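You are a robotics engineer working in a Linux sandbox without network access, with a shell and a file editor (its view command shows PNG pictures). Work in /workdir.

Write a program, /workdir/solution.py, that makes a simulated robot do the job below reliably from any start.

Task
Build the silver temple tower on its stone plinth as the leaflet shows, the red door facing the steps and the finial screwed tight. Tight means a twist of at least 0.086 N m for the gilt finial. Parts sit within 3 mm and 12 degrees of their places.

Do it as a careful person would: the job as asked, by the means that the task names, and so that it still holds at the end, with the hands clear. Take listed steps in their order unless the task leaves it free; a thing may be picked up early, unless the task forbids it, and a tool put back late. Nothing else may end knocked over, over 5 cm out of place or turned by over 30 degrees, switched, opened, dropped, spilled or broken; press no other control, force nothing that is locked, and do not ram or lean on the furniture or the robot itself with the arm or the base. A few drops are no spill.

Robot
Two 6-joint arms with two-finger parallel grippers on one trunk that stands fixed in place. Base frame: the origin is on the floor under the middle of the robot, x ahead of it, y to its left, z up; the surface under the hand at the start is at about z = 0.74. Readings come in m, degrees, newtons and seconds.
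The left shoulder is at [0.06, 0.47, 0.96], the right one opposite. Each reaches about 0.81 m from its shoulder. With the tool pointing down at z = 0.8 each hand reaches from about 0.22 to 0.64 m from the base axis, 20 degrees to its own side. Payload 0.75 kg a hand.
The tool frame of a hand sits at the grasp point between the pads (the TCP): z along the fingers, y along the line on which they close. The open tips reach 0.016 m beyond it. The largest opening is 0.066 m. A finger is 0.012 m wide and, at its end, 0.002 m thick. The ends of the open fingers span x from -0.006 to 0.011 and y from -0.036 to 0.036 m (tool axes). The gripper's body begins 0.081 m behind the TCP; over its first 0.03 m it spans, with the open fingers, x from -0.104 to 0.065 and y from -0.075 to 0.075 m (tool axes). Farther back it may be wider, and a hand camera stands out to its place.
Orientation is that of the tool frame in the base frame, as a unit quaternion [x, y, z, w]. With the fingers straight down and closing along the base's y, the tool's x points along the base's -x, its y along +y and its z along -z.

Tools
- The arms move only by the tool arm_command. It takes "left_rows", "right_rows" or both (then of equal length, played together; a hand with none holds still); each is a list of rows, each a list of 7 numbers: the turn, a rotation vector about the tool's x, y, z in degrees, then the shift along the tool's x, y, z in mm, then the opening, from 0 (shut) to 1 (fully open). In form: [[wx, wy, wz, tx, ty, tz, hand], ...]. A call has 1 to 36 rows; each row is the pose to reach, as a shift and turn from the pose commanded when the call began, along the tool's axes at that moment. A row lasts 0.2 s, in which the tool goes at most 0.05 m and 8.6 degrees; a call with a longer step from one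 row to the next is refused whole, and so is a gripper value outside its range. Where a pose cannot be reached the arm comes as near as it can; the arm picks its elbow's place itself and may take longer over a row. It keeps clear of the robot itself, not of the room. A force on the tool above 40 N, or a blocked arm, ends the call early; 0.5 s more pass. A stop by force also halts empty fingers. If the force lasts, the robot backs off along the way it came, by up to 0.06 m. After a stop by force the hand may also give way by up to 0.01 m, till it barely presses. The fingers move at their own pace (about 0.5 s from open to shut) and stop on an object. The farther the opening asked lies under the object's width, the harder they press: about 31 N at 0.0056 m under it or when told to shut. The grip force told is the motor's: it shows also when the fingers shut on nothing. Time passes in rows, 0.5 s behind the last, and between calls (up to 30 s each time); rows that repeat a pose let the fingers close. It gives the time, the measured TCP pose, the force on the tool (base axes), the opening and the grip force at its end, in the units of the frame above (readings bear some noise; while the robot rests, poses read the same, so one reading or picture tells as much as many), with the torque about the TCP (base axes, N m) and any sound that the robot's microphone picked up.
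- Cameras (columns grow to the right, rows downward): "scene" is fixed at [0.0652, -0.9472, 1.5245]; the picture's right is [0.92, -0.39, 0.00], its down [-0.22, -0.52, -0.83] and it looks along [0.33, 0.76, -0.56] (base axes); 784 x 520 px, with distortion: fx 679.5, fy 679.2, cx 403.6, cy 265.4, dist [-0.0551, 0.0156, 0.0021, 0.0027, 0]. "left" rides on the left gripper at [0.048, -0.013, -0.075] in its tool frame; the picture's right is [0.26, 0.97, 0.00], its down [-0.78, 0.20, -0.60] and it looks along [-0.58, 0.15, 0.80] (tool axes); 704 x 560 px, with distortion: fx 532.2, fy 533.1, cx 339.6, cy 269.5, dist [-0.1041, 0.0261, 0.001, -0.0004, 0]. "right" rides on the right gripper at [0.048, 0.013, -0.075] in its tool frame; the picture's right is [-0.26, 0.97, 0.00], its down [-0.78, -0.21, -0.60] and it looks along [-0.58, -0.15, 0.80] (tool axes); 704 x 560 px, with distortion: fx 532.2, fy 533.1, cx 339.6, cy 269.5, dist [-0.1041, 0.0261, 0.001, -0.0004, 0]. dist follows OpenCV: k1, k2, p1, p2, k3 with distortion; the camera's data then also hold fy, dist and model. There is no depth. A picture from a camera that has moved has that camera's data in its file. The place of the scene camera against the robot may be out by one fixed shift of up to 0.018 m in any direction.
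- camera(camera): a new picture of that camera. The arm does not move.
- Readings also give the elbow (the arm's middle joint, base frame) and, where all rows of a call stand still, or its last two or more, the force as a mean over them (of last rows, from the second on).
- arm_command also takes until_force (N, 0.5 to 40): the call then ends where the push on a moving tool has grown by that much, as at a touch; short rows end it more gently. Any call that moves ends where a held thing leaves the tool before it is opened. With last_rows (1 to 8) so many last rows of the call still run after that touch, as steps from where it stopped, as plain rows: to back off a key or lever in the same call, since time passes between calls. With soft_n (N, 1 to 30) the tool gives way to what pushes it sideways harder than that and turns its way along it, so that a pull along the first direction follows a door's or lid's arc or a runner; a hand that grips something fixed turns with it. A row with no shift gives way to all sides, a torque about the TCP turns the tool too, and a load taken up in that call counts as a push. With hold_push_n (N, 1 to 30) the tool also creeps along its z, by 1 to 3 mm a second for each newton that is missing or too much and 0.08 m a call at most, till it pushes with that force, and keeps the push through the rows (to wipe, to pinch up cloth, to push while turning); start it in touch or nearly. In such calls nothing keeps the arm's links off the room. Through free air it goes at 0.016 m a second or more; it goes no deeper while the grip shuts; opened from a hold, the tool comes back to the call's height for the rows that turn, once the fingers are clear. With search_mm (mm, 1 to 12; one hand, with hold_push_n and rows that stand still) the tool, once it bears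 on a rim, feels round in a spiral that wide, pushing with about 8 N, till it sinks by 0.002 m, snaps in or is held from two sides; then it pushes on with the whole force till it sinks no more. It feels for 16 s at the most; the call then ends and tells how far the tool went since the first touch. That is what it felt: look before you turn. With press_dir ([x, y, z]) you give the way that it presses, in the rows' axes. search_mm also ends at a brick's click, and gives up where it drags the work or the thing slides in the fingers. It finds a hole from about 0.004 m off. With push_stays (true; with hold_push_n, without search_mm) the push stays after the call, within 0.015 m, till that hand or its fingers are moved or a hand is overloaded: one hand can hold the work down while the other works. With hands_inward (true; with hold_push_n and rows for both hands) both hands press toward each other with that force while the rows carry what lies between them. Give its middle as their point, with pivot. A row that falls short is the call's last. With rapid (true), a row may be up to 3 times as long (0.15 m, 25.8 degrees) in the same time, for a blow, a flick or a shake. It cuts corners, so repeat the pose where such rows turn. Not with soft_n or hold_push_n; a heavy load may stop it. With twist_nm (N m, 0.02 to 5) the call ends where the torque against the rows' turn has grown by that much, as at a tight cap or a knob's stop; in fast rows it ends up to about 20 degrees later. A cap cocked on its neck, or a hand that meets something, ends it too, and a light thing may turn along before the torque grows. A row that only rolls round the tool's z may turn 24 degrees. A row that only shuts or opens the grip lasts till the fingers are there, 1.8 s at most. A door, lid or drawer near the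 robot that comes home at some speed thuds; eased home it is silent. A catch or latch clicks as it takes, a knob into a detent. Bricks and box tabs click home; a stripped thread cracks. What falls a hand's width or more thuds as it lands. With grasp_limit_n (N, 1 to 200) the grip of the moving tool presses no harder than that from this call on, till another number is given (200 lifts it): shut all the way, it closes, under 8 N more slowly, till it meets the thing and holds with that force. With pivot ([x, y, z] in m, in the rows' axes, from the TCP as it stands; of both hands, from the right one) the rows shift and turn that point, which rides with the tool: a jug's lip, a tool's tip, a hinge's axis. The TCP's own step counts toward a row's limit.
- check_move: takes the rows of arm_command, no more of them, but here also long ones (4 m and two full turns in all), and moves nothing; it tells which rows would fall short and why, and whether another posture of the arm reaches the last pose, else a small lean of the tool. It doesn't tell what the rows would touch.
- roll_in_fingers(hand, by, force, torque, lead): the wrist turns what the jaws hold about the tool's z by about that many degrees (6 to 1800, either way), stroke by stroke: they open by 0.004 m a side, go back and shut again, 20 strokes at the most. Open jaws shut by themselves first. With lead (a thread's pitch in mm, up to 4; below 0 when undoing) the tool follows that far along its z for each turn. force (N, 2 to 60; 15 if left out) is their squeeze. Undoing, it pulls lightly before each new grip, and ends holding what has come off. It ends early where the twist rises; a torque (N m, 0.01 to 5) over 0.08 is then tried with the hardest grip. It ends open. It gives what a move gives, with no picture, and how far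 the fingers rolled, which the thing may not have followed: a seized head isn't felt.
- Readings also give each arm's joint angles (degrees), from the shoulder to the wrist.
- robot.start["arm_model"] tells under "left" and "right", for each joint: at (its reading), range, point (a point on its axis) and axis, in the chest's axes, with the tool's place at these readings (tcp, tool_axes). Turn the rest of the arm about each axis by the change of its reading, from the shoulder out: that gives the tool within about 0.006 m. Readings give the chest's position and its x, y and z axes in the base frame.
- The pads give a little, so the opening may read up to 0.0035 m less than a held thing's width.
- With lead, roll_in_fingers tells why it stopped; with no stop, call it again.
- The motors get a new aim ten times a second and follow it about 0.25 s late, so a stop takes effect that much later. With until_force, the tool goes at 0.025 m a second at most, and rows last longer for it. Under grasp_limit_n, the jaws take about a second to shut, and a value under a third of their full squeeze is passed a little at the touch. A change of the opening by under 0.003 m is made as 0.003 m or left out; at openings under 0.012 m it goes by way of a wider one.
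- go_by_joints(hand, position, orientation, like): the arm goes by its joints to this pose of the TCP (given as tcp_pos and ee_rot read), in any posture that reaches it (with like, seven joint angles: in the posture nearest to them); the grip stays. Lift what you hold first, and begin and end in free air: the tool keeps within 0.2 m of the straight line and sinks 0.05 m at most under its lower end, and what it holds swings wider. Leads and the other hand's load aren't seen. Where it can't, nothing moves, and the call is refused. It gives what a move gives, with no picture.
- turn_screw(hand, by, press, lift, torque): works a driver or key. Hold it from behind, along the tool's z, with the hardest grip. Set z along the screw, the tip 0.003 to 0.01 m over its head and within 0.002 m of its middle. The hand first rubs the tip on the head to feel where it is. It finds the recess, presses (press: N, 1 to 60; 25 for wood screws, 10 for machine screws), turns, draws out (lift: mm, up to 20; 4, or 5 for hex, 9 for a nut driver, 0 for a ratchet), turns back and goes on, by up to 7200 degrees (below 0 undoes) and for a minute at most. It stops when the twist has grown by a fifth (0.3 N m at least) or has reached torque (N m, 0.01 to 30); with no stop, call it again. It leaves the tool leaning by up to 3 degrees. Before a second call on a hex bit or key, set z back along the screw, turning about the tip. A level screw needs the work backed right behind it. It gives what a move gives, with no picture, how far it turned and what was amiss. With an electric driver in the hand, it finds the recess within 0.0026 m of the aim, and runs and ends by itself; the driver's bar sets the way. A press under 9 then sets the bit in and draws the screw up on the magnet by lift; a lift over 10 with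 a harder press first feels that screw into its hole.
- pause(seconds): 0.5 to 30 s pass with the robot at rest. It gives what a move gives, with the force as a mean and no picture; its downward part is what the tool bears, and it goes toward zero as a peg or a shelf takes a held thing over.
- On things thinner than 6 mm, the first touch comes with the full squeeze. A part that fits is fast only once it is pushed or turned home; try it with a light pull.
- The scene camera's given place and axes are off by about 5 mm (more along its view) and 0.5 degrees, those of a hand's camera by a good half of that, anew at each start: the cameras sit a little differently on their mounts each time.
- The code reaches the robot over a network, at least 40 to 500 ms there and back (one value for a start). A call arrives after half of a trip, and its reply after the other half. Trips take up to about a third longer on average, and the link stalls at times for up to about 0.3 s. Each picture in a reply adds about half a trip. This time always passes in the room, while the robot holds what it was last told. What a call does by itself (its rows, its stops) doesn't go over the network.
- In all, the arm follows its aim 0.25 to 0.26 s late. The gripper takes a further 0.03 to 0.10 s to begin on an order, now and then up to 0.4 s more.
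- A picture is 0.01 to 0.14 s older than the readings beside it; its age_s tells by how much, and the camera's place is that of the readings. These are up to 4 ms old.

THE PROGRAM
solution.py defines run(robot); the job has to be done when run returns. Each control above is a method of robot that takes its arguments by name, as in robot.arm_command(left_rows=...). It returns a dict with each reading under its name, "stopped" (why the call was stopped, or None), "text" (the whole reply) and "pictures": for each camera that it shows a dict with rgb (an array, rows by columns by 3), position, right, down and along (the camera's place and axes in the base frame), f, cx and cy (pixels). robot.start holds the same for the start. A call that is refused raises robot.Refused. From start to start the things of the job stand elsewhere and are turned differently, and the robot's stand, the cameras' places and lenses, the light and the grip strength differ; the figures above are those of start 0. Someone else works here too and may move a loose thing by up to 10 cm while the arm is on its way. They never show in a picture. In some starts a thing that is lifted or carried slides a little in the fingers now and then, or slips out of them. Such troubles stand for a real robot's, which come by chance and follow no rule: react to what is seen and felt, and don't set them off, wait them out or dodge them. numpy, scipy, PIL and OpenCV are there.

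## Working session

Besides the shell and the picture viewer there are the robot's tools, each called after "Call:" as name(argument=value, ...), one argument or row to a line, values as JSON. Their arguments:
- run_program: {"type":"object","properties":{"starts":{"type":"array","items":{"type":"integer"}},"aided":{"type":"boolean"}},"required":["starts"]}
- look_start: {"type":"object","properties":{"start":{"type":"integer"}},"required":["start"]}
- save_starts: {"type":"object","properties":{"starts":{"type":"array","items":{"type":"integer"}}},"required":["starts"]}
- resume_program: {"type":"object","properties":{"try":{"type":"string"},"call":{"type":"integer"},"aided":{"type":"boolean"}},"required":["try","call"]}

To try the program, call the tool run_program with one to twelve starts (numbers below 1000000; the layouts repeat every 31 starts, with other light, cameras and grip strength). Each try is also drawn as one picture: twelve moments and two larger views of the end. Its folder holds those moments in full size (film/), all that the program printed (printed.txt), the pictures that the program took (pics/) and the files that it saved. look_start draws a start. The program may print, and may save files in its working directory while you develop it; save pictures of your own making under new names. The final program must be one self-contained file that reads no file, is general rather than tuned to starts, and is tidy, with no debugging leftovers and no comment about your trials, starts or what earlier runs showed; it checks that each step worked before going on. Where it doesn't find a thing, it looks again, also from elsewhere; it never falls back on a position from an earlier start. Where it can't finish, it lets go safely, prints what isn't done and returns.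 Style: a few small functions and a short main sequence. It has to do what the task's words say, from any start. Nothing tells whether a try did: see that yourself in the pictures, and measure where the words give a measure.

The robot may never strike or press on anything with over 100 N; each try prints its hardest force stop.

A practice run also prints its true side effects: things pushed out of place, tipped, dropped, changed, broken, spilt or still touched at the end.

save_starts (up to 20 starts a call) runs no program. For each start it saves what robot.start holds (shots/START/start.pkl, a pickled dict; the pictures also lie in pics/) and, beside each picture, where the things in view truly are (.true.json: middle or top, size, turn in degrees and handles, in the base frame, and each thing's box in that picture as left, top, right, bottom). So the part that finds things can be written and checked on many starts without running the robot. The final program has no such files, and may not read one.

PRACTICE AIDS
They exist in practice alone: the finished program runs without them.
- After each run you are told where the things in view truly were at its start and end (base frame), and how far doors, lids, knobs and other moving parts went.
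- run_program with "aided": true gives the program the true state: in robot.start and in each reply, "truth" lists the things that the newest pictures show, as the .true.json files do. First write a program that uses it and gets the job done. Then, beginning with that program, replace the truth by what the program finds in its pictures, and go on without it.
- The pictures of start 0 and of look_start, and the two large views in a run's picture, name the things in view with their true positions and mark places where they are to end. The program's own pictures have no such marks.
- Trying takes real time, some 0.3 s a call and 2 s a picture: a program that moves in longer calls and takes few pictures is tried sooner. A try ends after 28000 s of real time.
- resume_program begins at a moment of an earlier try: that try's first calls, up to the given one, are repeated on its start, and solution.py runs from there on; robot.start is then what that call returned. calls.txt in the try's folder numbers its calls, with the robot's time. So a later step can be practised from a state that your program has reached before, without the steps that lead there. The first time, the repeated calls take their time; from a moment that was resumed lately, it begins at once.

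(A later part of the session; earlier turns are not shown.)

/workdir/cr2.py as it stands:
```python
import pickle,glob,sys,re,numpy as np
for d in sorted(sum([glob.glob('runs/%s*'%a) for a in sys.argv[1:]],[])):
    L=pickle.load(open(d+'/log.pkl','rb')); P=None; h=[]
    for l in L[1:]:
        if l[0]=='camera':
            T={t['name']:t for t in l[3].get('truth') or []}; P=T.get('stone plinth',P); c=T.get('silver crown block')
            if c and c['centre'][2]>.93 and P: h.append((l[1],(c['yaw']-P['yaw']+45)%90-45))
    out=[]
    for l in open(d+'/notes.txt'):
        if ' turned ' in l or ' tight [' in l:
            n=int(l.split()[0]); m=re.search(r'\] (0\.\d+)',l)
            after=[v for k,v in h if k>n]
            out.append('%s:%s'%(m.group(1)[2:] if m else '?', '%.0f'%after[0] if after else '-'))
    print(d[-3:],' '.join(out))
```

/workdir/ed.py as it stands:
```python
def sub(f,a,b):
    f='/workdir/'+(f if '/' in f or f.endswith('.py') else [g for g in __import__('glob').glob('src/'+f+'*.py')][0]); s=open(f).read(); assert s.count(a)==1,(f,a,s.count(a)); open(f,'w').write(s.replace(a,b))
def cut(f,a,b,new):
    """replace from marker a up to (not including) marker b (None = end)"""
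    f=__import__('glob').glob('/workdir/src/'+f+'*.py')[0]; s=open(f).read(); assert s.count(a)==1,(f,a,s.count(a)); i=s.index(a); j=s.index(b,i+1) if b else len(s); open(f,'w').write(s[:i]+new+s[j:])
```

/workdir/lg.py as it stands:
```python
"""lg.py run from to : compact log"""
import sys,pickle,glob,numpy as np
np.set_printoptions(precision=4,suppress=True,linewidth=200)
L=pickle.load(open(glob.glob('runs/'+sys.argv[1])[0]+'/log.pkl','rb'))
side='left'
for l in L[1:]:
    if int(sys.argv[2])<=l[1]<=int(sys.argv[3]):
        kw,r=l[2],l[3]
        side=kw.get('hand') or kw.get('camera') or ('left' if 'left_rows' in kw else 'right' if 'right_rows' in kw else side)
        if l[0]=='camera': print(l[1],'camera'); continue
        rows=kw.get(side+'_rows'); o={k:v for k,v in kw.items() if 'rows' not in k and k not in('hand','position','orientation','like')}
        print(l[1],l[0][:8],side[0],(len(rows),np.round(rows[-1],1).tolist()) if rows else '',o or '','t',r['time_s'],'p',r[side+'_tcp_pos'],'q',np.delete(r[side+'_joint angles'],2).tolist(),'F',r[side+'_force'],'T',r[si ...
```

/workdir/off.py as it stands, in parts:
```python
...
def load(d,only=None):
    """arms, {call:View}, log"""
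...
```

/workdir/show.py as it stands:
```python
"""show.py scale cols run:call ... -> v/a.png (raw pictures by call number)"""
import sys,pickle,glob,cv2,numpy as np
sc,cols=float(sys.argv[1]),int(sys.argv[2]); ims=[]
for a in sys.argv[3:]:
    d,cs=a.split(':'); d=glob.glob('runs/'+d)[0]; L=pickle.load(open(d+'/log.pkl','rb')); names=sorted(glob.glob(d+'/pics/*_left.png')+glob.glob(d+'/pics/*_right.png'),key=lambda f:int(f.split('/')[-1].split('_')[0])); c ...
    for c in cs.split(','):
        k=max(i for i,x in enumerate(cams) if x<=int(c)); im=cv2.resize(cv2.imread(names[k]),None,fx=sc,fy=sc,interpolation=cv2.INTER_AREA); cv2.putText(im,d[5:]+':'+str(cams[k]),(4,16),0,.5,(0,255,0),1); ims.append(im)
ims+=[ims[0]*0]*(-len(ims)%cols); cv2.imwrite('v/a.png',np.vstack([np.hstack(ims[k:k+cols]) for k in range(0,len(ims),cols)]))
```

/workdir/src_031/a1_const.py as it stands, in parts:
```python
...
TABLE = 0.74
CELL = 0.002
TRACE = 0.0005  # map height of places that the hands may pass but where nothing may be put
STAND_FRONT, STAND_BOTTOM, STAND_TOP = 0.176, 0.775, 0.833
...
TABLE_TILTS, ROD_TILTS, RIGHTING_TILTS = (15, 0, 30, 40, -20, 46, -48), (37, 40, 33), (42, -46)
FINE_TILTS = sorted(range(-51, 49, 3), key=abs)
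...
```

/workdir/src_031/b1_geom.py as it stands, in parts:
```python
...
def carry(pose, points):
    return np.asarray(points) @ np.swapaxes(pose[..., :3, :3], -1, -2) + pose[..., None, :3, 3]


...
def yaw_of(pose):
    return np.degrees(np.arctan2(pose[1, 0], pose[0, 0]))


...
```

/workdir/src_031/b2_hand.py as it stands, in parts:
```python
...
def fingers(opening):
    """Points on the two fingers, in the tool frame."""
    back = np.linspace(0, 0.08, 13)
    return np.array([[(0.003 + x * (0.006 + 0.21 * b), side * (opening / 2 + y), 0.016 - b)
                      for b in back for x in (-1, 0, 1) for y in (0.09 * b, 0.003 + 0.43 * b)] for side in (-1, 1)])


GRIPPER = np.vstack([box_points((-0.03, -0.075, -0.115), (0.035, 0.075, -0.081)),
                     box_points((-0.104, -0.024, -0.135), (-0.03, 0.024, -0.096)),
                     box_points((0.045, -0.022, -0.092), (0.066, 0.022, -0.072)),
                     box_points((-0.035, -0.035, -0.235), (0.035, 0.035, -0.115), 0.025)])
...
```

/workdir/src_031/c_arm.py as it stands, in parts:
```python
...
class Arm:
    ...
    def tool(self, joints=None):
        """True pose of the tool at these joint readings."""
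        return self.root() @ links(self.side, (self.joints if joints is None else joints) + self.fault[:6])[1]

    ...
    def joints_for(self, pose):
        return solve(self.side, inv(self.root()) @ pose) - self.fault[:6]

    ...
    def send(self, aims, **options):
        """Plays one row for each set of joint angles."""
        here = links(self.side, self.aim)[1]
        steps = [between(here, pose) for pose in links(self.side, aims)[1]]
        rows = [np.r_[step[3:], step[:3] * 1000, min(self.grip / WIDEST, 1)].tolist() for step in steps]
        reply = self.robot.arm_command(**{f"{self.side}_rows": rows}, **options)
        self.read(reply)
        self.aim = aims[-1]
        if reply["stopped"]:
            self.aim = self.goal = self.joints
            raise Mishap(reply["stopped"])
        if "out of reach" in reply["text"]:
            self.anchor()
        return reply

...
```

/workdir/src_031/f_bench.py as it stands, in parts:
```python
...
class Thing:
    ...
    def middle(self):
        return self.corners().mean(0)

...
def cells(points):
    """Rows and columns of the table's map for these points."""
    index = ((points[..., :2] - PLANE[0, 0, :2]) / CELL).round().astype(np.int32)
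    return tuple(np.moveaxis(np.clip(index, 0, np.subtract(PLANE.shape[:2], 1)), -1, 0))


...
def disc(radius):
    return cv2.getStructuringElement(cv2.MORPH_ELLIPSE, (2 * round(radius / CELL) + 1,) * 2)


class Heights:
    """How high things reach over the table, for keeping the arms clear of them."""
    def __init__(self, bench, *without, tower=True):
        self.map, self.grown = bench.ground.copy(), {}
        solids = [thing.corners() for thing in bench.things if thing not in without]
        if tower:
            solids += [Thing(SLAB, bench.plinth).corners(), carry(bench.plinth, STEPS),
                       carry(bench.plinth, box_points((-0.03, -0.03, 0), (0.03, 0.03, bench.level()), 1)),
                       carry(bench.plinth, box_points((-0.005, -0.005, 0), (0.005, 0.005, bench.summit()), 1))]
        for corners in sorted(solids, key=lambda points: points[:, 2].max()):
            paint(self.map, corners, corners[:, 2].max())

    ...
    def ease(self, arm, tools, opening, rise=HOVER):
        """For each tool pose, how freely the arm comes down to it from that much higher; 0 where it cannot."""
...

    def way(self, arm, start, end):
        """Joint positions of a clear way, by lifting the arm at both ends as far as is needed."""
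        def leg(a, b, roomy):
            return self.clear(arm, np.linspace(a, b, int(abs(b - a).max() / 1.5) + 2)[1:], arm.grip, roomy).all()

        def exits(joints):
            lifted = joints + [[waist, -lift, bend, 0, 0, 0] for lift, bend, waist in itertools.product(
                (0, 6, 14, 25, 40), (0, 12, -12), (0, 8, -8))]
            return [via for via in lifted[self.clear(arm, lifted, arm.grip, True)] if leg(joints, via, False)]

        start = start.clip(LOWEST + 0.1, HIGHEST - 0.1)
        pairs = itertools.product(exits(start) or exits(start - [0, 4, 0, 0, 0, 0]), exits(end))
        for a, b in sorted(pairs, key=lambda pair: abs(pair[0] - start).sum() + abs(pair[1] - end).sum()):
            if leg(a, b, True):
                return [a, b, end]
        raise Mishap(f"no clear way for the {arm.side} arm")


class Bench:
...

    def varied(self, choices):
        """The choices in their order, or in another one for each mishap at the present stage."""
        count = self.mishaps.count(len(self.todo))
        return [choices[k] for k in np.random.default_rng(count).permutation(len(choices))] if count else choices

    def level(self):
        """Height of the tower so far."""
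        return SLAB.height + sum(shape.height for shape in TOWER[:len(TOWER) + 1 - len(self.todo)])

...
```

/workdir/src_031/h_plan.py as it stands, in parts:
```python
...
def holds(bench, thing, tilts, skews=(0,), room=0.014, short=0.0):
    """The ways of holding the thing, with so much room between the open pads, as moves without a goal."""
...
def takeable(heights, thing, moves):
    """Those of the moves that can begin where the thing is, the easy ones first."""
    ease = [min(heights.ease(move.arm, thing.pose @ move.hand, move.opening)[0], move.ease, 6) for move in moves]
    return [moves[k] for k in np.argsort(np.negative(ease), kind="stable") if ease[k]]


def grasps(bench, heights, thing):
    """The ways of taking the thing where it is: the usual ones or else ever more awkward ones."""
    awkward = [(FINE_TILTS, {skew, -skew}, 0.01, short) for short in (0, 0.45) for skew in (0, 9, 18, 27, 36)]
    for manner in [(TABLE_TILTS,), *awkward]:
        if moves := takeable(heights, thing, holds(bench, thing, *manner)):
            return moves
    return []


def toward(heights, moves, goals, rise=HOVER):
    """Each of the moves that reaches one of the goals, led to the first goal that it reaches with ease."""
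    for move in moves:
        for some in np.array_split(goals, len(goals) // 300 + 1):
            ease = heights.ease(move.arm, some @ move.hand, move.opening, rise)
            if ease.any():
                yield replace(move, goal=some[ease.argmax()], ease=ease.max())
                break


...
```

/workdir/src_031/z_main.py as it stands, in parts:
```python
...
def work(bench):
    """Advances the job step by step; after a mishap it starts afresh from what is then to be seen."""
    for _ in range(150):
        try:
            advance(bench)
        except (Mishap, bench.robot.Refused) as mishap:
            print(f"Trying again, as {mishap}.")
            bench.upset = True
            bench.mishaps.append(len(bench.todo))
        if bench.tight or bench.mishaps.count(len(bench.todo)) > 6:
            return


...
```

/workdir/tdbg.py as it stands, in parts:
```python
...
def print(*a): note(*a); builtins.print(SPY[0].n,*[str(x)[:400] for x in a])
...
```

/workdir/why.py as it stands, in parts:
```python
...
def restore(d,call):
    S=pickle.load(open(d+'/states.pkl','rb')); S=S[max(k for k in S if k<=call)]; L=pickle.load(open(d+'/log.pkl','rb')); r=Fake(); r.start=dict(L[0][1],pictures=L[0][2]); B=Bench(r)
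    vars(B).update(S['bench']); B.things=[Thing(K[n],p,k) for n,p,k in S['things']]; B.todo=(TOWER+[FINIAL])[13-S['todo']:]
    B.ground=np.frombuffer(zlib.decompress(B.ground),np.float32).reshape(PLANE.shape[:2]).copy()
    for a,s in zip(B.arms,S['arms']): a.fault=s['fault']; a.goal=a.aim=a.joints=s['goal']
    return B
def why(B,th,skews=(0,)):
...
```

```bash
cd /workdir && python3 - <<'EOF'
from ed import *
sub('f_bench','''        self.map, self.grown = bench.ground.copy(), {}
''','''        self.ground, self.map, self.grown = bench.ground, bench.ground.copy(), {}
''')
sub('f_bench','''    def way(self, arm, start, end):
        """Joint positions of a clear way, by lifting the arm at both ends as far as is needed."""
''','''    def exposure(self, points):
        """For each point, from 0 to 1, how near it is to the table's edge or to other people's things."""
        bare = cv2.morphologyEx(np.uint8(self.ground < TABLE + TRACE / 2), cv2.MORPH_CLOSE, disc(0.014))
        return np.clip(1 - cv2.distanceTransform(bare, cv2.DIST_L2, 3)[cells(points)] * CELL / 0.1, 0, 1)

    def way(self, arm, start, end):
        """Joint positions of a clear way, lifted at both ends as far as is needed; a load stays over the table."""
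''')
cut('f_bench','''        pairs = itertools.product(exits(start)''','''            if leg(a, b, True):''','''        pairs = itertools.product(exits(start) or exits(start - [0, 4, 0, 0, 0, 0]), exits(end))
        pairs = np.reshape(list(pairs), (-1, 2, 6))
        costs = abs(pairs - [start, end]).sum((1, 2))
        if arm.held:
            costs += 150 * self.exposure(arm.tool(np.linspace(pairs[:, 0], pairs[:, 1], 7))[..., 3]).mean(0)
        for a, b in pairs[np.argsort(costs, kind="stable")]:
''')
EOF
for x in 240:85:125 257:590:800 253:255:310 233:935:980 243:545:590; do IFS=: read r a b <<< $x; echo == $r; awk -v a=$a -v b=$b '$1>=a && $1<=b' runs/031_start$r/notes.txt | grep -v "plinth \[(\|stray" | cut -c1-130; done
```

```text
== 240
  91 over 0.222 [-0.1 -1.9 -2.2 -0.3  0.2 -0.1]
  92 sink 0.214 [-0.7 -1.7  0.2 -0.8  0.9 -0.1]
  93 held [-0.  0. -0. -0. -0. -0.] 1.2
  95 over 0.208 [ 0.2  0.4  0.3  0.  -0.   0.3]
  96 sink 0.2 [-0.2 -0.2  1.  -0.8  0.9  0.2]
  97 lower 0.171 [-0.3  0.1 -0.7 -0.1  0.   0.1]
  98 lower 0.142 [-0.2  0.1 -0.3 -0.1  0.3 -0. ]
  99 lower 0.114 [-0.7 -0.3 -0.6 -0.2  0.2  0.1]
 100 lower 0.085 [-0.2  0.2 -0.  -0.1  0.4 -0.1]
 101 lower 0.056 [-1.1 -0.3  0.7 -0.   0.3  0.2]
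 102 lower 0.027 [-0.6 -0.3  1.3 -0.1  0.1  0.1]
 107 refit plinth [-0.3 -0.3  0.   0.   0.   0.3] 0.46
 107 sits terrace [0.1 0.7 0.  0.  0.  0.6] 1.41
 109 refit shrine room [-0.6  1.   0.   0.   0.  -1.2] 0.91
 109 door 3 0.4 -65
 109 MOVE shrine room left tilt 40 0 [0.459 0.237 0.755] -> [ 0.38  -0.063  0.782]
 111 refit shrine room [ 0.2 -0.1  0.   0.   0.   1.1] 1.6
 114 at grasp [-0.1  0.6 -0.3 -0.1 -0.1 -0.2]
 117 held [-0.2 -1.6 -0.2 -3.1 -0.  -0. ] 1.59
 121 held [-1.  -1.6  0.1 -3.6  0.   0. ] -0.1
 121 Trying again, as the shrine room has shifted in the fingers.
== 257
 591 refit plinth [ 0.5 -0.9  0.   0.   0.   0. ] 0.62
 591 sits crown block [-0.7  0.1 -0.2  0.   0.   0.6] 0.71
 591 MOVE finial right tilt -45 1 [0.219 0.019 0.749] -> [ 0.268 -0.063  0.749]
 593 refit finial [ 0.  -0.2  0.6 -0.2  0.   0. ] 0.74
 611 at grasp [-3.8 -1.  -3.2  0.2 -0.1 -0.5]
 611 Trying again, as the hand does not get to the finial.
 664 sits finial [ 0.1  0.5 -5.7  0.   0.  -0. ] -0.12
 664 found 1 of 1 plinth [0.347 0.174] 75
 664 MOVE finial right tilt -45 1 [0.219 0.019 0.749] -> [ 0.268 -0.063  0.749]
 669 refit finial [ 0.  -0.3  0.4 -0.   0.   0. ] 0.76
 691 at grasp [-7.9 -2.  -6.4  0.6 -0.2 -1.2]
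 691 Trying again, as the hand does not get to the finial.
 744 sits finial [-0.2  2.3 -5.7  0.   0.   0. ] -0.09
 744 found 1 of 1 plinth [0.347 0.174] 75
 744 MOVE finial right tilt -45 1 [0.219 0.019 0.749] -> [ 0.268 -0.063  0.749]
 749 refit finial [ 0.  -0.5  0.6 -0.6  0.   0. ] 0.74
 762 at grasp [-0.6 -0.9 -1.5  0.2  0.  -0.2]
== 253
 255 lower 0.071 [ 0.6  1.3  2.7  0.2 -0.2  0.4]
 260 refit plinth [-0.5  0.7 -0.   0.   0.   0.6] 0.71
 260 sits widest roof [-0.5 -1.   1.3  0.   0.  -0.3] 0.86
 260 MOVE spacer left tilt 37 0 [0.358 0.223 0.746] -> [0.365 0.067 0.829]
 262 refit spacer [ 0.   0.2  0.   0.   0.  -0.5] 1.73
 266 at grasp [-0.6  0.4  0.2 -0.2 -0.1  0. ]
 269 held [-1.   0.6  0.3  0.   3.9 -0. ] 1.44
 273 held [-0.1  0.1 -1.  -0.   0.1  0. ] 1.35
 275 held [ 0.   0.1 -0.4  0.  -0.2 -0. ] 1.17
 275 rod [0.019 0.016] [-0.019 -0.016] [-0.1  0.2] 0.72
 277 held [-0.  -0.2  0.5 -0.   0.1 -0. ] 1.34
 286 over 0.222 [ 0.5  0.   0.4  0.2 -0.3  0.1]
 287 sink 0.214 [-0.4 -0.1  1.1 -0.9 -0.7  0.2]
 288 held [ 0.   0.  -0.2 -0.  -0.1  0. ] 1.44
 294 over 0.208 [-0.3  0.3 -0.1  0.   0.  -0. ]
 295 sink 0.2 [-0.9  0.3  0.8 -1.2 -0.2 -0. ]
 296 lower 0.172 [-1.   0.2  0.7 -0.3 -0.1  0.1]
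 297 lower 0.144 [-1.2  0.3  0.6 -0.2  0.1 -0.2]
 298 lower 0.116 [-1.4  0.3 -0.4 -0.3  0.1 -0. ]
 299 lower 0.088 [-1.5  1.1  0.9  0.1  0.4 -0.1]
 304 refit plinth [-0.8  0.5  0.   0.   0.   0.5] 0.65
 304 sits spacer [ 0.5  0.2 -0.2  0.   0.  -0.8] 0.22
 304 Trying again, as the spacer is not to be seen on the tower.
== 233
 935 at grasp [-0.4 -0.4 -0.2  0.2  0.   0. ]
 944 MOVE spacer left tilt 40 0 [ 0.345 -0.17   0.746] -> [0.475 0.155 0.913]
 948 refit spacer [ 0.9  0.1  0.   0.   0.  -0.4] 1.36
 956 at grasp [-1.3  0.3  0.6 -0.1 -0.3  0.3]
 959 held [ 0.1 -1.7 -2.6 -4.1  0.   0. ] 0.81
 964 held [ 0.  -0.5  0.4 -2.9  0.   0. ] 1.54
 966 held [ 0.  -0.1  0.4 -1.1 -0.  -0. ] 1.45
 966 rod [0.019 0.016] [-0.027 -0.022] [-0.5 -0.6] 0.8
 969 held [ 0.   0.2  0.3  0.9  0.  -0. ] 1.53
 970 over 0.222 [-0.2  0.4 -0.7  0.3  0.2  0.1]
 971 sink 0.214 [-0.5 -0.6 -0.1  0.4 -1.2  0.2]
 972 held [-0.  -0.2 -0.1 -1.  -0.  -0. ] 1.71
 973 over 0.208 [ 0.2 -0.4 -0.2  0.1 -0.3  0.1]
 974 sink 0.2 [ 0.1 -1.5  0.8  0.1 -1.6  0.2]
 976 lower 0.186 [-0.7 -1.7  9.  -0.9  1.  -0. ]
 976 Trying again, as the spacer sticks on the rod.
== 243
 549 over 0.208 [ 0.8  0.1 -1.2 -0.2  0.1  0. ]
 550 sink 0.2 [ 0.1 -0.4  2.6 -0.6  0.8  0. ]
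 552 lower 0.172 [-0.7 -1.1 -3.2  0.3  0.  -0.1]
 553 lower 0.144 [ 0.2 -1.2 -0.4  0.1  0.  -0.3]
 560 refit plinth [-0.6  0.6  0.   0.   0.   0.1] 0.61
 560 sits spacer [ 0.8 -0.8  0.1  0.   0.  -1. ] 0.91
 560 MOVE narrow roof right tilt 40 0 [ 0.549 -0.076  0.748] -> [0.407 0.096 0.896]
 562 refit narrow roof [-0.3 -0.2  0.   0.   0.  -0.1] 1.16
 569 at grasp [ 0.5  0.6  0.4 -0.1 -0.2  0. ]
 572 held [-3.3 -1.1  0.1  0.  -0.9 -0. ] 1.02
 577 held [ 0.5 -0.  -3.2  0.  -4.4 -0. ] 0.89
 579 held [ 0.   0.  -0.2 -0.   0.  -0. ] 1.05
 579 rod [-0.061 -0.022] [ 0.05  -0.042] [ 0.5 -0.2] 1.04
 582 held [-0.  -0.2  0.4 -0.   0.1  0. ] 0.85
 583 over 0.222 [ 0.2 -0.2  0.8 -0.2  0.   0.1]
 584 sink 0.214 [-0.9 -0.4 -0.   0.7  1.   0.1]
 585 held [-0.2  0.1 -0.7  0.   9.6  0. ] 0.33
 585 Trying again, as the narrow roof has been pushed back in the fingers.
```

```bash
cd /workdir && python3 lg.py 031_start257 594 612 | cut -c1-210 | sed 's/arm_comm //'; python3 show.py 0.8 2 031_start257:593,749
```

```text
594 l (20, [-22.9, 4.8, -136.6, 122.0, -351.6, -292.9, 1.0])  t 1040.7 p [0.367, 0.3507, 1.1405] q [22.9, -21.8, 100.8, -2.8, 73.8, -29.4] F [11.1, -4.5, 7.7] T [-0.05, -0.4, -0.06] op 0.066 0.1    
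595 l (10, [-4.1, 5.3, -45.6, 103.1, 19.4, -27.2, 1.0])  t 1043.3 p [0.3099, 0.4477, 1.1355] q [4.9, -34.9, 110.1, 0.2, 80.0, 0.1] F [0.6, 1.5, 4.6] T [-0.12, -0.24, -0.01] op 0.066 0.0    
596 r (20, [-65.4, -13.9, -95.1, 119.2, 437.2, 203.4, 1.0])  t 1048.0 p [0.2529, -0.0218, 0.9014] q [51.8, 22.3, 101.7, 54.3, 50.8, -102.7] F [-7.5, -11.1, 2.3] T [-0.14, 0.21, 0.33] op 0.066 0.1    
597 r (7, [-6.7, 0.7, -3.5, 34.9, 30.0, 87.5, 1.0])  t 1049.5 p [0.2137, -0.0025, 0.8178] q [56.7, 34.1, 100.6, 60.2, 47.6, -113.9] F [-5.2, -9.7, 4.4] T [0.04, 0.3, 0.2] op 0.066 0.2    
598 go_by_jo r   t 1050.3 p [0.2139, -0.0031, 0.8169] q [56.7, 34.1, 100.5, 60.0, 47.6, -113.7] F [0.2, 1.1, -1.9] T [0.04, -0.08, -0.13] op 0.066 0.0    
599 r (3, [0.0, -0.0, 0.0, -0.0, 0.0, 0.0, 0.5])  t 1051.7 p [0.2139, -0.0034, 0.8167] q [56.7, 34.1, 100.5, 59.8, 47.6, -113.7] F [0.3, -0.3, -2.0] T [0.05, -0.08, -0.16] op 0.032 0.0    
600 r (8, [-0.9, -0.1, 0.8, 38.6, 3.5, 44.1, 0.5])  t 1053.9 p [0.2117, -0.0035, 0.766] q [56.8, 41.2, 99.9, 65.2, 45.2, -121.0] F [-4.7, -11.1, 6.8] T [-0.02, 0.25, 0.3] op 0.032 0.0    
601 r (4, [1.1, -0.6, -1.1, -12.1, -2.9, -11.3, 0.5])  t 1055.3 p [0.2118, -0.0032, 0.7668] q [56.8, 41.1, 99.8, 65.2, 45.1, -121.1] F [5.2, 7.5, -10.0] T [0.01, 0.13, 0.03] op 0.032 0.0    
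602 r (4, [-1.1, 0.4, 1.0, 19.9, 3.5, 19.8, 0.5])  t 1056.1 p [0.2125, 0.0002, 0.7688] q [56.8, 41.1, 99.9, 66.7, 44.9, -123.0] F [-1.5, -3.5, 5.9] T [-0.06, 0.19, 0.22] op 0.032 0.1    
603 go_by_jo r   t 1056.9 p [0.2123, -0.0005, 0.768] q [56.8, 41.2, 99.8, 66.5, 44.9, -122.8] F [-3.1, -4.4, -1.0] T [0.02, -0.03, -0.08] op 0.032 0.1    
604 r (4, [-1.2, 0.4, 1.5, 16.1, 4.4, 13.5, 0.5])  t 1057.7 p [0.2111, -0.002, 0.7605] q [56.8, 42.2, 99.7, 66.8, 44.9, -123.0] F [-6.8, -9.9, 6.1] T [-0.09, -0.08, 0.07] op 0.032 0.0    
605 go_by_jo r   t 1058.6 p [0.2111, -0.0019, 0.7603] q [56.8, 42.2, 99.7, 66.8, 44.9, -123.1] F [1.5, 1.1, -1.7] T [0.01, 0.1, 0.09] op 0.032 0.0    
606 r (4, [-0.6, 0.1, 0.9, 10.5, 1.5, 8.9, 0.5])  t 1059.4 p [0.2112, -0.0019, 0.7604] q [56.8, 42.2, 99.7, 66.9, 44.9, -123.2] F [1.0, 0.5, -0.3] T [-0.02, 0.21, 0.21] op 0.032 0.1    
607 go_by_jo r   t 1060.2 p [0.2112, -0.0022, 0.7602] q [56.8, 42.2, 99.6, 66.7, 44.9, -123.1] F [-2.8, -2.9, -0.7] T [0.02, 0.04, -0.07] op 0.032 0.0    
608 r (4, [-0.7, 0.1, 1.5, 9.7, 2.2, 10.0, 0.5])  t 1061.0 p [0.2113, -0.0021, 0.7602] q [56.8, 42.2, 99.6, 66.7, 44.9, -123.1] F [-1.9, -3.8, 1.4] T [0.0, 0.07, 0.14] op 0.032 0.0    
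609 go_by_jo r   t 1061.8 p [0.2113, -0.002, 0.7603] q [56.8, 42.2, 99.6, 66.7, 44.9, -123.1] F [-0.7, -2.6, 0.8] T [-0.02, 0.08, 0.04] op 0.032 0.1    
610 r (4, [-0.7, -0.0, 1.6, 9.8, 2.1, 10.5, 0.5])  t 1062.6 p [0.2114, -0.0019, 0.7604] q [56.8, 42.2, 99.6, 66.7, 44.9, -123.1] F [-2.1, -4.1, 1.8] T [-0.03, 0.12, 0.13] op 0.032 0.0    
611 go_by_jo r   t 1063.4 p [0.2115, -0.0018, 0.7604] q [56.8, 42.2, 99.6, 66.7, 44.9, -123.1] F [-2.8, -5.5, 1.8] T [0.0, 0.04, 0.01] op 0.032 0.1    
612 go_by_jo l   t 1064.2 p [0.3094, 0.4478, 1.1327] q [5.0, -34.8, 110.4, 0.1, 80.1, 0.1] F [-3.1, 2.8, -8.8] T [-0.1, -0.21, -0.07] op 0.066 0.2    
```

```bash
cd /workdir && python3 - <<'EOF'
import pickle,glob
L=pickle.load(open('runs/031_start257/log.pkl','rb'))
for l in L[1:]:
    if l[1] in(597,602,604,608): print(l[1],l[3]['text'][:420].replace('\n',' | '))
for d in sorted(glob.glob('runs/03[01]_*')):
    L=pickle.load(open(d+'/log.pkl','rb')); c=[(l[1],l[3][('left' if 'left_rows' in l[2] else 'right')+'_tcp_pos']) for l in L[1:] if 'out of reach' in l[3]['text']]
    if c: print(d[5:],len(c),c[:3])
EOF
cat > k3.py <<'EOF'
from why import *
B=restore('runs/031_start257',591)
th=B.things[0]; print(B.plinth[:2,3],yaw_of(B.plinth),th.middle(),th.pose[:3,2])
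H=Heights(B,th)
g=grasps(B,H,th); print(len(g))
for m in g: 
    T=th.pose@m.hand; P=carry(T,np.vstack([GRIPPER,fingers(m.opening).reshape(-1,3)])); P=P[(P[:,2]>STAND_BOTTOM)&(P[:,2]<STAND_TOP)]; print(m.arm.side,m.askew,np.degrees(np.arcsin(T[2,0])).round(),m.arm.joints_for(T).round(),H.ease(m.arm,T,m.opening),P[P[:,0].argmin()])
why(B,th,(0,9,-9,18,-18,27,-27,36,-36))
EOF
python3 k3.py
```

```text
597 time_s: 1049.5 | left_tcp_pos: [0.3099, 0.4478, 1.1339] | left_ee_rot: [0.041, 0.976, -0.011, 0.213] | left_force: [-0.6, 0.6, 2.1] | left_wrist_torque: [-0.11, -0.18, -0.07] | left_opening: 0.066 | left_grasp_force: 0.1 | left_joint angles: [4.9, -34.9, 0.0, 110.3, 0.2, 80.0, 0.1] | left_elbow: [-0.0621, 0.4811, 1.2399] | right_tcp_pos: [0.2137, -0.0025, 0.8178] | right_ee_rot: [0.834, -0.415, -0.328, -0.159] | right_force: [-5.2, -9.7, 
602 time_s: 1056.1 | left_tcp_pos: [0.3094, 0.4479, 1.1332] | left_ee_rot: [0.041, 0.977, -0.011, 0.211] | left_force: [-0.6, 0.5, 1.4] | left_wrist_torque: [-0.07, -0.1, -0.06] | left_opening: 0.066 | left_grasp_force: 0.2 | left_joint angles: [4.9, -34.9, 0.0, 110.4, 0.1, 80.1, 0.1] | left_elbow: [-0.0621, 0.4811, 1.2399] | right_tcp_pos: [0.2125, 0.0002, 0.7688] | right_ee_rot: [0.833, -0.41, -0.332, -0.165] | right_force: [-1.5, -3.5, 5.9
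604 time_s: 1057.7 | left_tcp_pos: [0.3094, 0.4478, 1.133] | left_ee_rot: [0.041, 0.977, -0.011, 0.211] | left_force: [-1.7, 0.6, 0.5] | left_wrist_torque: [-0.07, -0.1, -0.06] | left_opening: 0.066 | left_grasp_force: 0.0 | left_joint angles: [4.9, -34.8, 0.0, 110.4, 0.1, 80.1, 0.1] | left_elbow: [-0.0621, 0.4811, 1.2399] | right_tcp_pos: [0.2111, -0.002, 0.7605] | right_ee_rot: [0.833, -0.413, -0.333, -0.158] | right_force: [-6.8, -9.9, 6.1
608 time_s: 1061.0 | left_tcp_pos: [0.3094, 0.4478, 1.1328] | left_ee_rot: [0.041, 0.977, -0.01, 0.21] | left_force: [-1.8, 1.2, 0.5] | left_wrist_torque: [-0.04, -0.08, -0.01] | left_opening: 0.066 | left_grasp_force: 0.0 | left_joint angles: [5.0, -34.8, 0.0, 110.4, 0.1, 80.1, 0.1] | left_elbow: [-0.0621, 0.4811, 1.2399] | right_tcp_pos: [0.2113, -0.0021, 0.7602] | right_ee_rot: [0.834, -0.412, -0.333, -0.158] | right_force: [-1.9, -3.8, 1.
031_start169 1 [(1078, [0.2474, 0.0731, 0.7624])]
031_start257 16 [(597, [0.2137, -0.0025, 0.8178]), (602, [0.2125, 0.0002, 0.7688]), (604, [0.2111, -0.002, 0.7605])]
[0.3468 0.1749] 75.13 [0.2187 0.0193 0.7487] [-0.2884  0.9575  0.    ]
2
right True -45.0 [  57.   43.  100.   67.   45. -124.] [12.] [ 0.189 -0.081  0.829]
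right True -51.0 [  55.   44.  101.   75.   49. -132.] [12.] [ 0.1935 -0.0884  0.8232]
finial [0.219 0.019 0.749] 107
l  106 q4=173 q4=168 q5=6   BsFs   BsFs   BsFs   BsFs   BsFs   q2=75  q2=83  q2=85  
l  115 q4=-165q5=13  q5=7   BsFs   BsFs   BsFs   BsFs   BsFs   q2=74  q2=83  q2=85  
l   97 BsFs   BsFs   q5=10  BsFs   BsFs   Fs     BsFs   BsFs   q2=73  q2=83  q2=85  
l  124 BsFs   BsFs   q5=12  BsFs   BsFs   BsFs   BsFs   BsFs   q2=72  q2=83  q2=85  
l   88 BsFs   BsFs   BsFs   BsFs   BsFs   Fs     BsFs   BsFs   q2=71  q2=83  q2=85  
l  133 BsFs   BsFs   BsFs   BsFs   BsFs   BsFs   BsFs   Bs     q2=70  q2=83  q2=85  
l   79 BsFs   BsFs   BsFs   BsFs   BsFs   Fs     BsFs   BsFs   BsFs   q2=83  q2=85  
l  142 BsFs   BsFs   BsFs   BsFs   BsFs   BsFs   BsFs   OK     OK     q2=83  q2=85  
l   70 BgSg   BgSgFs BsFs   BsFs   BsFs   Fs     BsFs   BsFs   BsFs   q2=83  q2=85  
l  -64 q2=84  q2=82  q2=71  BsFs   BsFs   Fs     BsFs   BsFs   q5=6   q5=14  q4=-166
l  -82 q2=85  q2=82  q2=70  q6=175 q6=175 q6=173 BsFs   BsFs   q5=9   BsFs   BgFs   
l  -55 q2=85  q2=82  q2=69  Bs     BsFs   Fs     BsFs   BsFs   q5=12  BsFs   BgFs   
l  -91 q2=85  q2=83  BsFs   BsFs   BsFs   Fs     BsFs   BsFs   BsFs   BsFs   BgFs   
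l  -46 q2=85  q2=83  OK     Bs     BsFs   Fs     BsFs   BsFs   BsFs   BsFs   BgFs   
l -100 q2=85  q2=83  BsFs   BsFs   BsFs   BsFs   BsFs   BsFs   BsFs   BsFs   BgFs   
l  -37 q2=85  q2=83  OK     OK     OK     Fs     BsFs   BsFs   BsFs   BsFs   BgFs   
l -109 q2=85  q2=83  BsFs   BsFs   BsFs   BsFs   BsFs   BsFs   BsFs   BgSgFs BgSgFs 
r  106 q2=84  q2=82  q2=70  BsFs   BsFs   BsFs   BsFs   BsFs   BsFs   Bs     Bg     
r  115 q2=85  q2=82  BsFs   BsFs   BsFs   BsFs   BsFs   BsFs   Bs     Bs     Bg     
r   97 q2=84  q2=82  q2=74  BsFs   BsFs   Fs     BsFs   BsFs   BsFs   BsFs   BgFs   
r  124 q2=85  q2=74  BsFs   BsFs   BsFs   BsFs   BsFs   BsFs   Bs     Bs     Bg     
r   88 q2=84  q2=82  q2=81  BsFs   BsFs   Fs     BsFs   BsFs   q5=14  BsFs   BgFs   
r  133 q2=80  BsFs   BsFs   BsFs   BsFs   BsFs   BsFs   Bs     OK     OK     Bg     
r   79 q2=84  q2=82  q2=81  q6=175 q6=174 q6=173 BsFs   BsFs   q5=9   q5=12  BgFs   
r  142 q2=70  BsFs   BsFs   BsFs   BsFs   BsFs   BsFs   OK     OK     OK     Bg     
r  -73 Bs     Bs     BsFs   BsFs   BsFs   Fs     BsFs   BsFs   q2=73  q2=83  q2=85  
r  -64 Bs     Bs     Bs     BsFs   BsFs   Fs     BsFs   BsFs   BsFs   q2=83  q2=85  
r  -82 BsFs   BsFs   BsFs   BsFs   BsFs   Fs     BsFs   BsFs   q2=81  q2=83  q2=85  
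r  -55 OK     Bs     Bs     Bs     BsFs   Fs     BsFs   BsFs   BsFs   q2=78  q2=85  
r  -91 BsFs   BsFs   q5=14  BsFs   BsFs   Fs     BsFs   BsFs   q2=81  q2=83  q2=85  
r  -46 OK     OK     OK     Bs     BsFs   Fs     BsFs   BsFs   BsFs   q2=69  q2=85  
r -100 BsFs   q5=11  q5=9   BsFs   BsFs   BsFs   BsFs   BsFs   q2=81  q2=83  q2=85  
r  -37 OK     OK     OK     OK     OK     Fs     BsFs   BsFs   BsFs   BsFs   q2=71  
r -109 q4=176 q4=176 q5=7   BsFs   BsFs   BsFs   BsFs   BsFs   q2=81  q2=83  q2=85  
```

View /workdir/v/a.png

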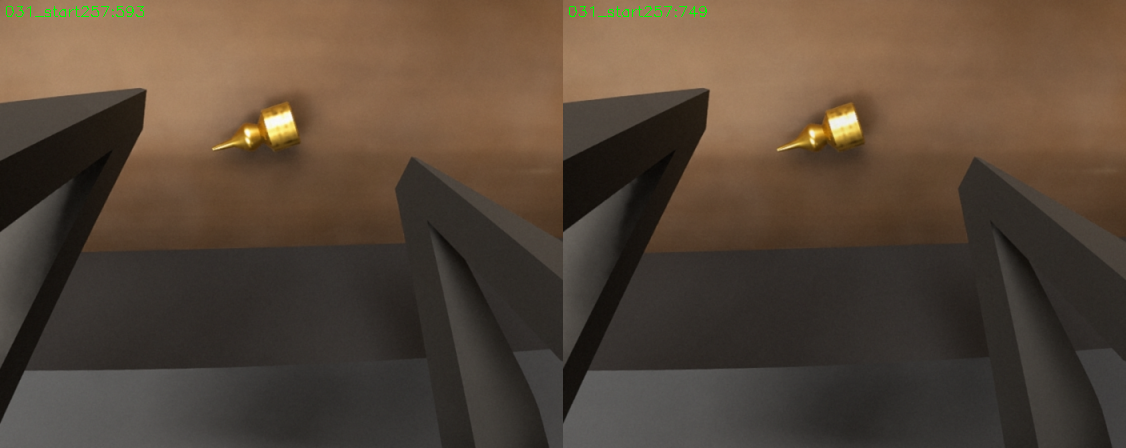

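```bash
cd /workdir && python3 - <<'EOF'
from ed import *
cut('f_bench','    def varied(self','    def level(self','''    def retries(self):
        """How many mishaps there have been at the present stage."""
        return self.mishaps.count(len(self.todo))

    def varied(self, choices):
        """The choices in their order, or in another one for each retry."""
        order = np.random.default_rng(self.retries()).permutation(len(choices))
        return [choices[k] for k in order] if self.retries() else choices

''')
cut('h_plan','def grasps(','def toward(','''def grasps(bench, heights, thing):
    """The ways of taking the thing where it is: the usual ones or else ever more awkward ones, more with each retry."""
    awkward = [(FINE_TILTS, {skew, -skew}, 0.01, short) for short in (0, 0.45) for skew in (0, 9, 18, 27, 36)]
    moves = []
    for manner in [(TABLE_TILTS,), *awkward]:
        moves += takeable(heights, thing, holds(bench, thing, *manner))
        if len(moves) > 3 * bench.retries():
            break
    return moves


''')
sub('z_main','bench.mishaps.count(len(bench.todo)) > 6','bench.retries() > 6')
EOF
python3 st.py 031 2>&1 | tail -22 | cut -c1-200; python3 al5.py 031 | tail -17; python3 cr2.py 031 | tail -14 | cut -c1-160
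```

```text
223 108 dab2 terrace | 118 dab3 terrace | 119 dab4 terrace | 122 dab5 terrace | 123 dab6 terrace | 128 dab7 terrace | 129 dab8 terrace | 135 dab9 terrace | 136 dab10 terrace | 149 dab11 terrace | 150 
224 194 held shrine [-0.3, 2.7, -0.1, 1.5, 0.0, -0.0, 1.44] | 199 held shrine [0.1, 0.1, -4.3, 0.1, -0.0, -0.0, 1.39]
229 564 held narrowest [1.1, 0.1, -0.6, -0.0, -4.1, 0.0, 0.75] | 606 grasp crown [-0.6, -2.3, 0.6] | 631 dab2 crown | 696 dab2 finial | 706 dab3 finial | 707 dab4 finial
233 315 held terrace [-1.4, 0.0, -4.7, -0.0, 1.5, -0.0, 1.3] | 630 held wide [0.0, 0.1, -4.8, 1.2, 0.0, 0.0, 0.91] | 674 held spacer [-0.9, -0.2, -0.3, -0.0, 4.4, -0.0, 1.16] | 680 held spacer [-0.7, 
238 518 dab2 medium | 527 dab3 medium | 699 dab2 narrow | 734 held spacer [0.0, 0.2, -3.2, 1.2, -0.0, -0.0, 0.99] | 975 dab2 finial | 984 dab3 finial | 985 dab4 finial
239 289 held spacer [1.1, 0.9, 1.5, 0.0, -4.4, 0.0, 1.18] | 386 held spacer [-0.1, -1.1, 0.9, -4.4, -0.0, 0.0, 0.68] | 389 held spacer [-0.1, 1.0, -1.5, 5.0, 0.0, 0.0, 1.1] | 513 dab2 spacer | 747 hel
240 121 held shrine [-1.0, -1.6, 0.1, -3.6, 0.0, 0.0, -0.1] | 258 held widest [0.9, 0.0, -3.7, -0.0, 2.6, 0.0, 0.78] | 405 rod spacer [-0.7, 1.5, 0.82] | 657 held spacer [0.9, -0.1, 0.6, -0.0, -4.1, -
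243 104 dab2 terrace | 117 dab3 terrace | 161 held shrine [0.9, 1.9, -1.4, 4.1, 0.0, -0.0, 1.6] | 166 held shrine [-0.1, 0.5, -3.6, 0.1, 0.0, -0.0, 1.7] | 331 dab2 wide | 344 dab3 wide | 345 dab4 wide
253 80 held terrace [1.6, 0.1, -4.3, -0.0, -0.6, -0.0, 1.06] | 92 dab2 terrace | 102 dab3 terrace | 103 dab4 terrace | 108 dab5 terrace | 157 grasp shrine [2.8, 0.2, -1.0] | 269 held spacer [-1.0, 0.6
257 115 rod shrine [-1.6, 0.2, 1.17] | 402 held spacer [0.6, -0.0, -0.2, -0.0, -3.6, 0.0, 1.25] | 559 held crown [0.2, 0.9, 1.5, 5.1, 0.0, -0.0, 0.84] | 611 grasp finial [-3.8, -1.0, -3.2] | 691 grasp
258 92 dab2 terrace | 138 held shrine [0.9, -3.1, -0.3, -5.4, 0.0, -0.0, 1.42] | 341 dab2 spacer | 346 dab3 spacer | 347 dab4 spacer | 354 dab5 spacer | 485 dab2 narrow | 739 dab2 finial
refit 158 med 1.29 0.67@253:716 0.72@238:830 0.85@229:536 0.88@233:49 0.88@253:544 0.89@169:1093 0.89@229:165 0.89@243:753 0.91@238:485
refit plinth 167 med 0.53 0.23@233:129 0.23@240:858 0.25@240:602 0.25@240:746 0.26@240:369 0.27@229:642 0.28@233:64 0.32@238:994 0.32@258:49
held 679 med 0.93 -0.10@240:121 0.33@243:585 0.38@239:754 0.42@239:337 0.45@239:547 0.45@253:562 0.46@223:658 0.48@239:757 0.49@223:671
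rod 135 med 0.88 0.50@233:893 0.51@253:557 0.58@169:1105 0.62@258:389 0.64@169:482 0.64@229:81 0.64@240:713 0.65@238:97 0.66@243:482
sits 129 med 0.79 -0.32@224:321 -0.32@224:373 -0.32@224:425 -0.32@224:581 -0.31@224:477 -0.31@224:529 0.22@253:304 0.32@239:373 0.38@253:588
refit shrine 58 med 1.21 -0.77@233:378 0.72@238:202 0.73@238:130 0.73@243:146 0.76@238:200 0.77@243:141 0.81@258:125 0.85@229:115 0.89@238:128
sits shrine 12 med 0.04 0.00@239:205 0.00@253:212 0.02@233:502 0.02@243:208 0.02@258:175 0.03@224:230 0.04@169:357 0.04@229:163 0.06@223:271
refit finial 29 med 0.74 0.54@229:666 0.54@258:714 0.56@239:824 0.62@169:1184 0.64@243:981 0.66@240:787 0.67@238:922 0.68@233:1132 0.68@253:843
held fin 55 med 0.95 0.63@243:995 0.65@243:993 0.68@239:834 0.69@240:835 0.70@240:837 0.76@240:839 0.77@229:679 0.77@229:708 0.79@243:1012
rod fin 11 med 0.72 0.34@229:681 0.42@238:956 0.49@243:995 0.53@239:840 0.55@253:856 0.72@240:837 0.73@223:936 0.76@258:728 0.79@233:1144
sits finial 15 med 0.91 -0.24@258:690 -0.12@257:664 -0.09@257:744 -0.08@257:820 0.72@258:747 0.73@238:994 0.81@239:878 0.91@253:869 0.93@257:905
0 0.25 42 39
0.25 0.5 49 44
0.5 0.8 29 24
0.8 1.2 14 9
1.2 9 12 9
169 [4, 10, 0, 0, 6, 6, 4, 0, 2, 0, 0, 0, 0]
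223 [8, 0, 0, 8, 0, 0, 0, 0, 4, 4, 0, 0, 0]
224 [0, 0]
229 [0, 0, 0, 0, 0, 0, 0, 0, 0, 0, 0, 0, 1]
233 [0, 0, 0, 0, 0, 0, 0, 0, 0, 0, 0, 0, 0]
238 [0, 0, 0, 0, 0, 0, 1, 0, 0, 0, 0, 0, 1]
239 [0, 0, 0, 0, 0, 0, 0, 0, 0, 0, 0, 0, 2]
240 [0, 0, 0, 0, 0, 0, 0, 0, 0, 0, 0, 0, 0]
243 [1, 0, 0, 0, 1, 0, 0, 0, 0, 0, 0, 4, 0, 0]
253 [2, 0, 0, 0, 0, 2, 0, 0, 0, 0, 2, 0, 0]
257 [0, 0, 0, 0, 0, 0, 0, 0, 0, 0, 0, 0, 0]
258 [0, 0, 0, 0, 0, 2, 0, 0, 0, 0, 0, 0, 0]
169 2295:0 2295:-1 2306:1 2292:0 2296:0 2308:0 2297:-5
223 2291:0 2303:0 233:0 2301:0 2296:0 229:0 2307:-3
224 
229 2312:0 2299:0 2303:0 2301:0 2309:0 2305:0 2313:-4
233 2295:0 2293:0 2281:0 23:0 2282:0 2293:0 2306:-3
238 2301:0 2294:0 2295:0 2304:0 2315:0 233:0 2307:-3
239 2291:-1 2297:-1 2297:-1 2324:-1 2308:-1 23:-1 2306:-5
240 2295:0 2301:0 2302:0 2294:-1 2304:0 2294:0 2283:-4
243 2302:0 2298:0 23:0 2296:0 2309:0 2301:0 2301:-3
253 2291:0 2298:0 2289:0 2304:0 2287:0 2306:0 228:-3
257 2307:0 2297:0 2305:0 2305:0 2298:0 2304:0 229:-2
258 2299:1 2298:0 2307:0 2292:0 2295:0 2286:0 231:-4
```

```bash
cd /workdir && ls && wc -l src/*.py && diff -r src_031 src
```

```text
__pycache__
al.py
al2.py
al3.py
al4.py
al5.py
al6.py
an1.py
an2.py
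an3.py
base.py
benchfor.py
build.sh
cal.pkl
calpics.pkl
cam.py
col.py
cr.py
cr2.py
dbg.py
dr.py
e1.py
e2.py
e3.py
e4.py
e_1.py
e_2.py
ed.py
exp.py
f1.py
f2.py
f3.py
f4.py
f5.py
f6.py
f7.py
f8.py
f9.py
fing.py
g1.py
g2.py
ground
k1.py
k2.py
k3.py
k4.py
k5.py
lg.py
lint.py
mc.py
meas.py
mont.py
notes.txt
o1.py
o10.py
o11.py
o12.py
o13.py
o14.py
o15.py
o16.py
o17.py
o18.py
o2.py
o3.py
o4.py
o5.py
o6.py
o7.py
o8.py
o9.py
off.py
optsurvey.py
p1.py
p2.py
p3.py
p4.py
pics
plantest.py
plot.py
pnp.pkl
ps.sh
pt.sh
py.py
res.sh
rows.pkl
runs
s1.py
s2.py
s3.py
s4.py
s5.py
shots
show.py
solution.py
src
src_025
src_027
src_029
src_030
src_031
src_ctx2
st.py
start0
sv.pkl
t1.py
t2.py
t3.py
t4.py
t5.py
tdbg.py
tr.py
tt.py
v
vis1.py
why.py
x1.py
x2.py
x3.py
x4.py
x5.py
x6.py
x7.py
x8.py
   16 src/a0_head.py
   37 src/a1_const.py
   74 src/b1_geom.py
   21 src/b2_hand.py
  208 src/c_arm.py
   94 src/d_calib.py
   93 src/e_shape.py
  154 src/f_bench.py
  251 src/g_survey.py
  139 src/h_plan.py
   72 src/i_moves.py
   96 src/j_tower.py
   59 src/k_finial.py
   88 src/l_plinth.py
  105 src/z_main.py
 1507 total
diff -r src_031/f_bench.py src/f_bench.py
53c53
<         self.map, self.grown = bench.ground.copy(), {}
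---
>         self.ground, self.map, self.grown = bench.ground, bench.ground.copy(), {}
93a94,98
>     def exposure(self, points):
>         """For each point, from 0 to 1, how near it is to the table's edge or to other people's things."""
>         bare = cv2.morphologyEx(np.uint8(self.ground < TABLE + TRACE / 2), cv2.MORPH_CLOSE, disc(0.014))
>         return np.clip(1 - cv2.distanceTransform(bare, cv2.DIST_L2, 3)[cells(points)] * CELL / 0.1, 0, 1)
> 
95c100
<         """Joint positions of a clear way, by lifting the arm at both ends as far as is needed."""
---
>         """Joint positions of a clear way, lifted at both ends as far as is needed; a load stays over the table."""
106c111,115
<         for a, b in sorted(pairs, key=lambda pair: abs(pair[0] - start).sum() + abs(pair[1] - end).sum()):
---
>         pairs = np.reshape(list(pairs), (-1, 2, 6))
>         costs = abs(pairs - [start, end]).sum((1, 2))
>         if arm.held:
>             costs += 150 * self.exposure(arm.tool(np.linspace(pairs[:, 0], pairs[:, 1], 7))[..., 3]).mean(0)
>         for a, b in pairs[np.argsort(costs, kind="stable")]:
121a131,134
>     def retries(self):
>         """How many mishaps there have been at the present stage."""
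>         return self.mishaps.count(len(self.todo))
> 
123,125c136,138
<         """The choices in their order, or in another one for each mishap at the present stage."""
<         count = self.mishaps.count(len(self.todo))
<         return [choices[k] for k in np.random.default_rng(count).permutation(len(choices))] if count else choices
---
>         """The choices in their order, or in another one for each retry."""
>         order = np.random.default_rng(self.retries()).permutation(len(choices))
>         return [choices[k] for k in order] if self.retries() else choices
diff -r src_031/h_plan.py src/h_plan.py
54c54
<     """The ways of taking the thing where it is: the usual ones or else ever more awkward ones."""
---
>     """The ways of taking the thing where it is: the usual ones or else ever more awkward ones, more with each retry."""
55a56
>     moves = []
57,59c58,61
<         if moves := takeable(heights, thing, holds(bench, thing, *manner)):
<             return moves
<     return []
---
>         moves += takeable(heights, thing, holds(bench, thing, *manner))
>         if len(moves) > 3 * bench.retries():
>             break
>     return moves
diff -r src_031/z_main.py src/z_main.py
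87c87
<         if bench.tight or bench.mishaps.count(len(bench.todo)) > 6:
---
>         if bench.tight or bench.retries() > 6:
```

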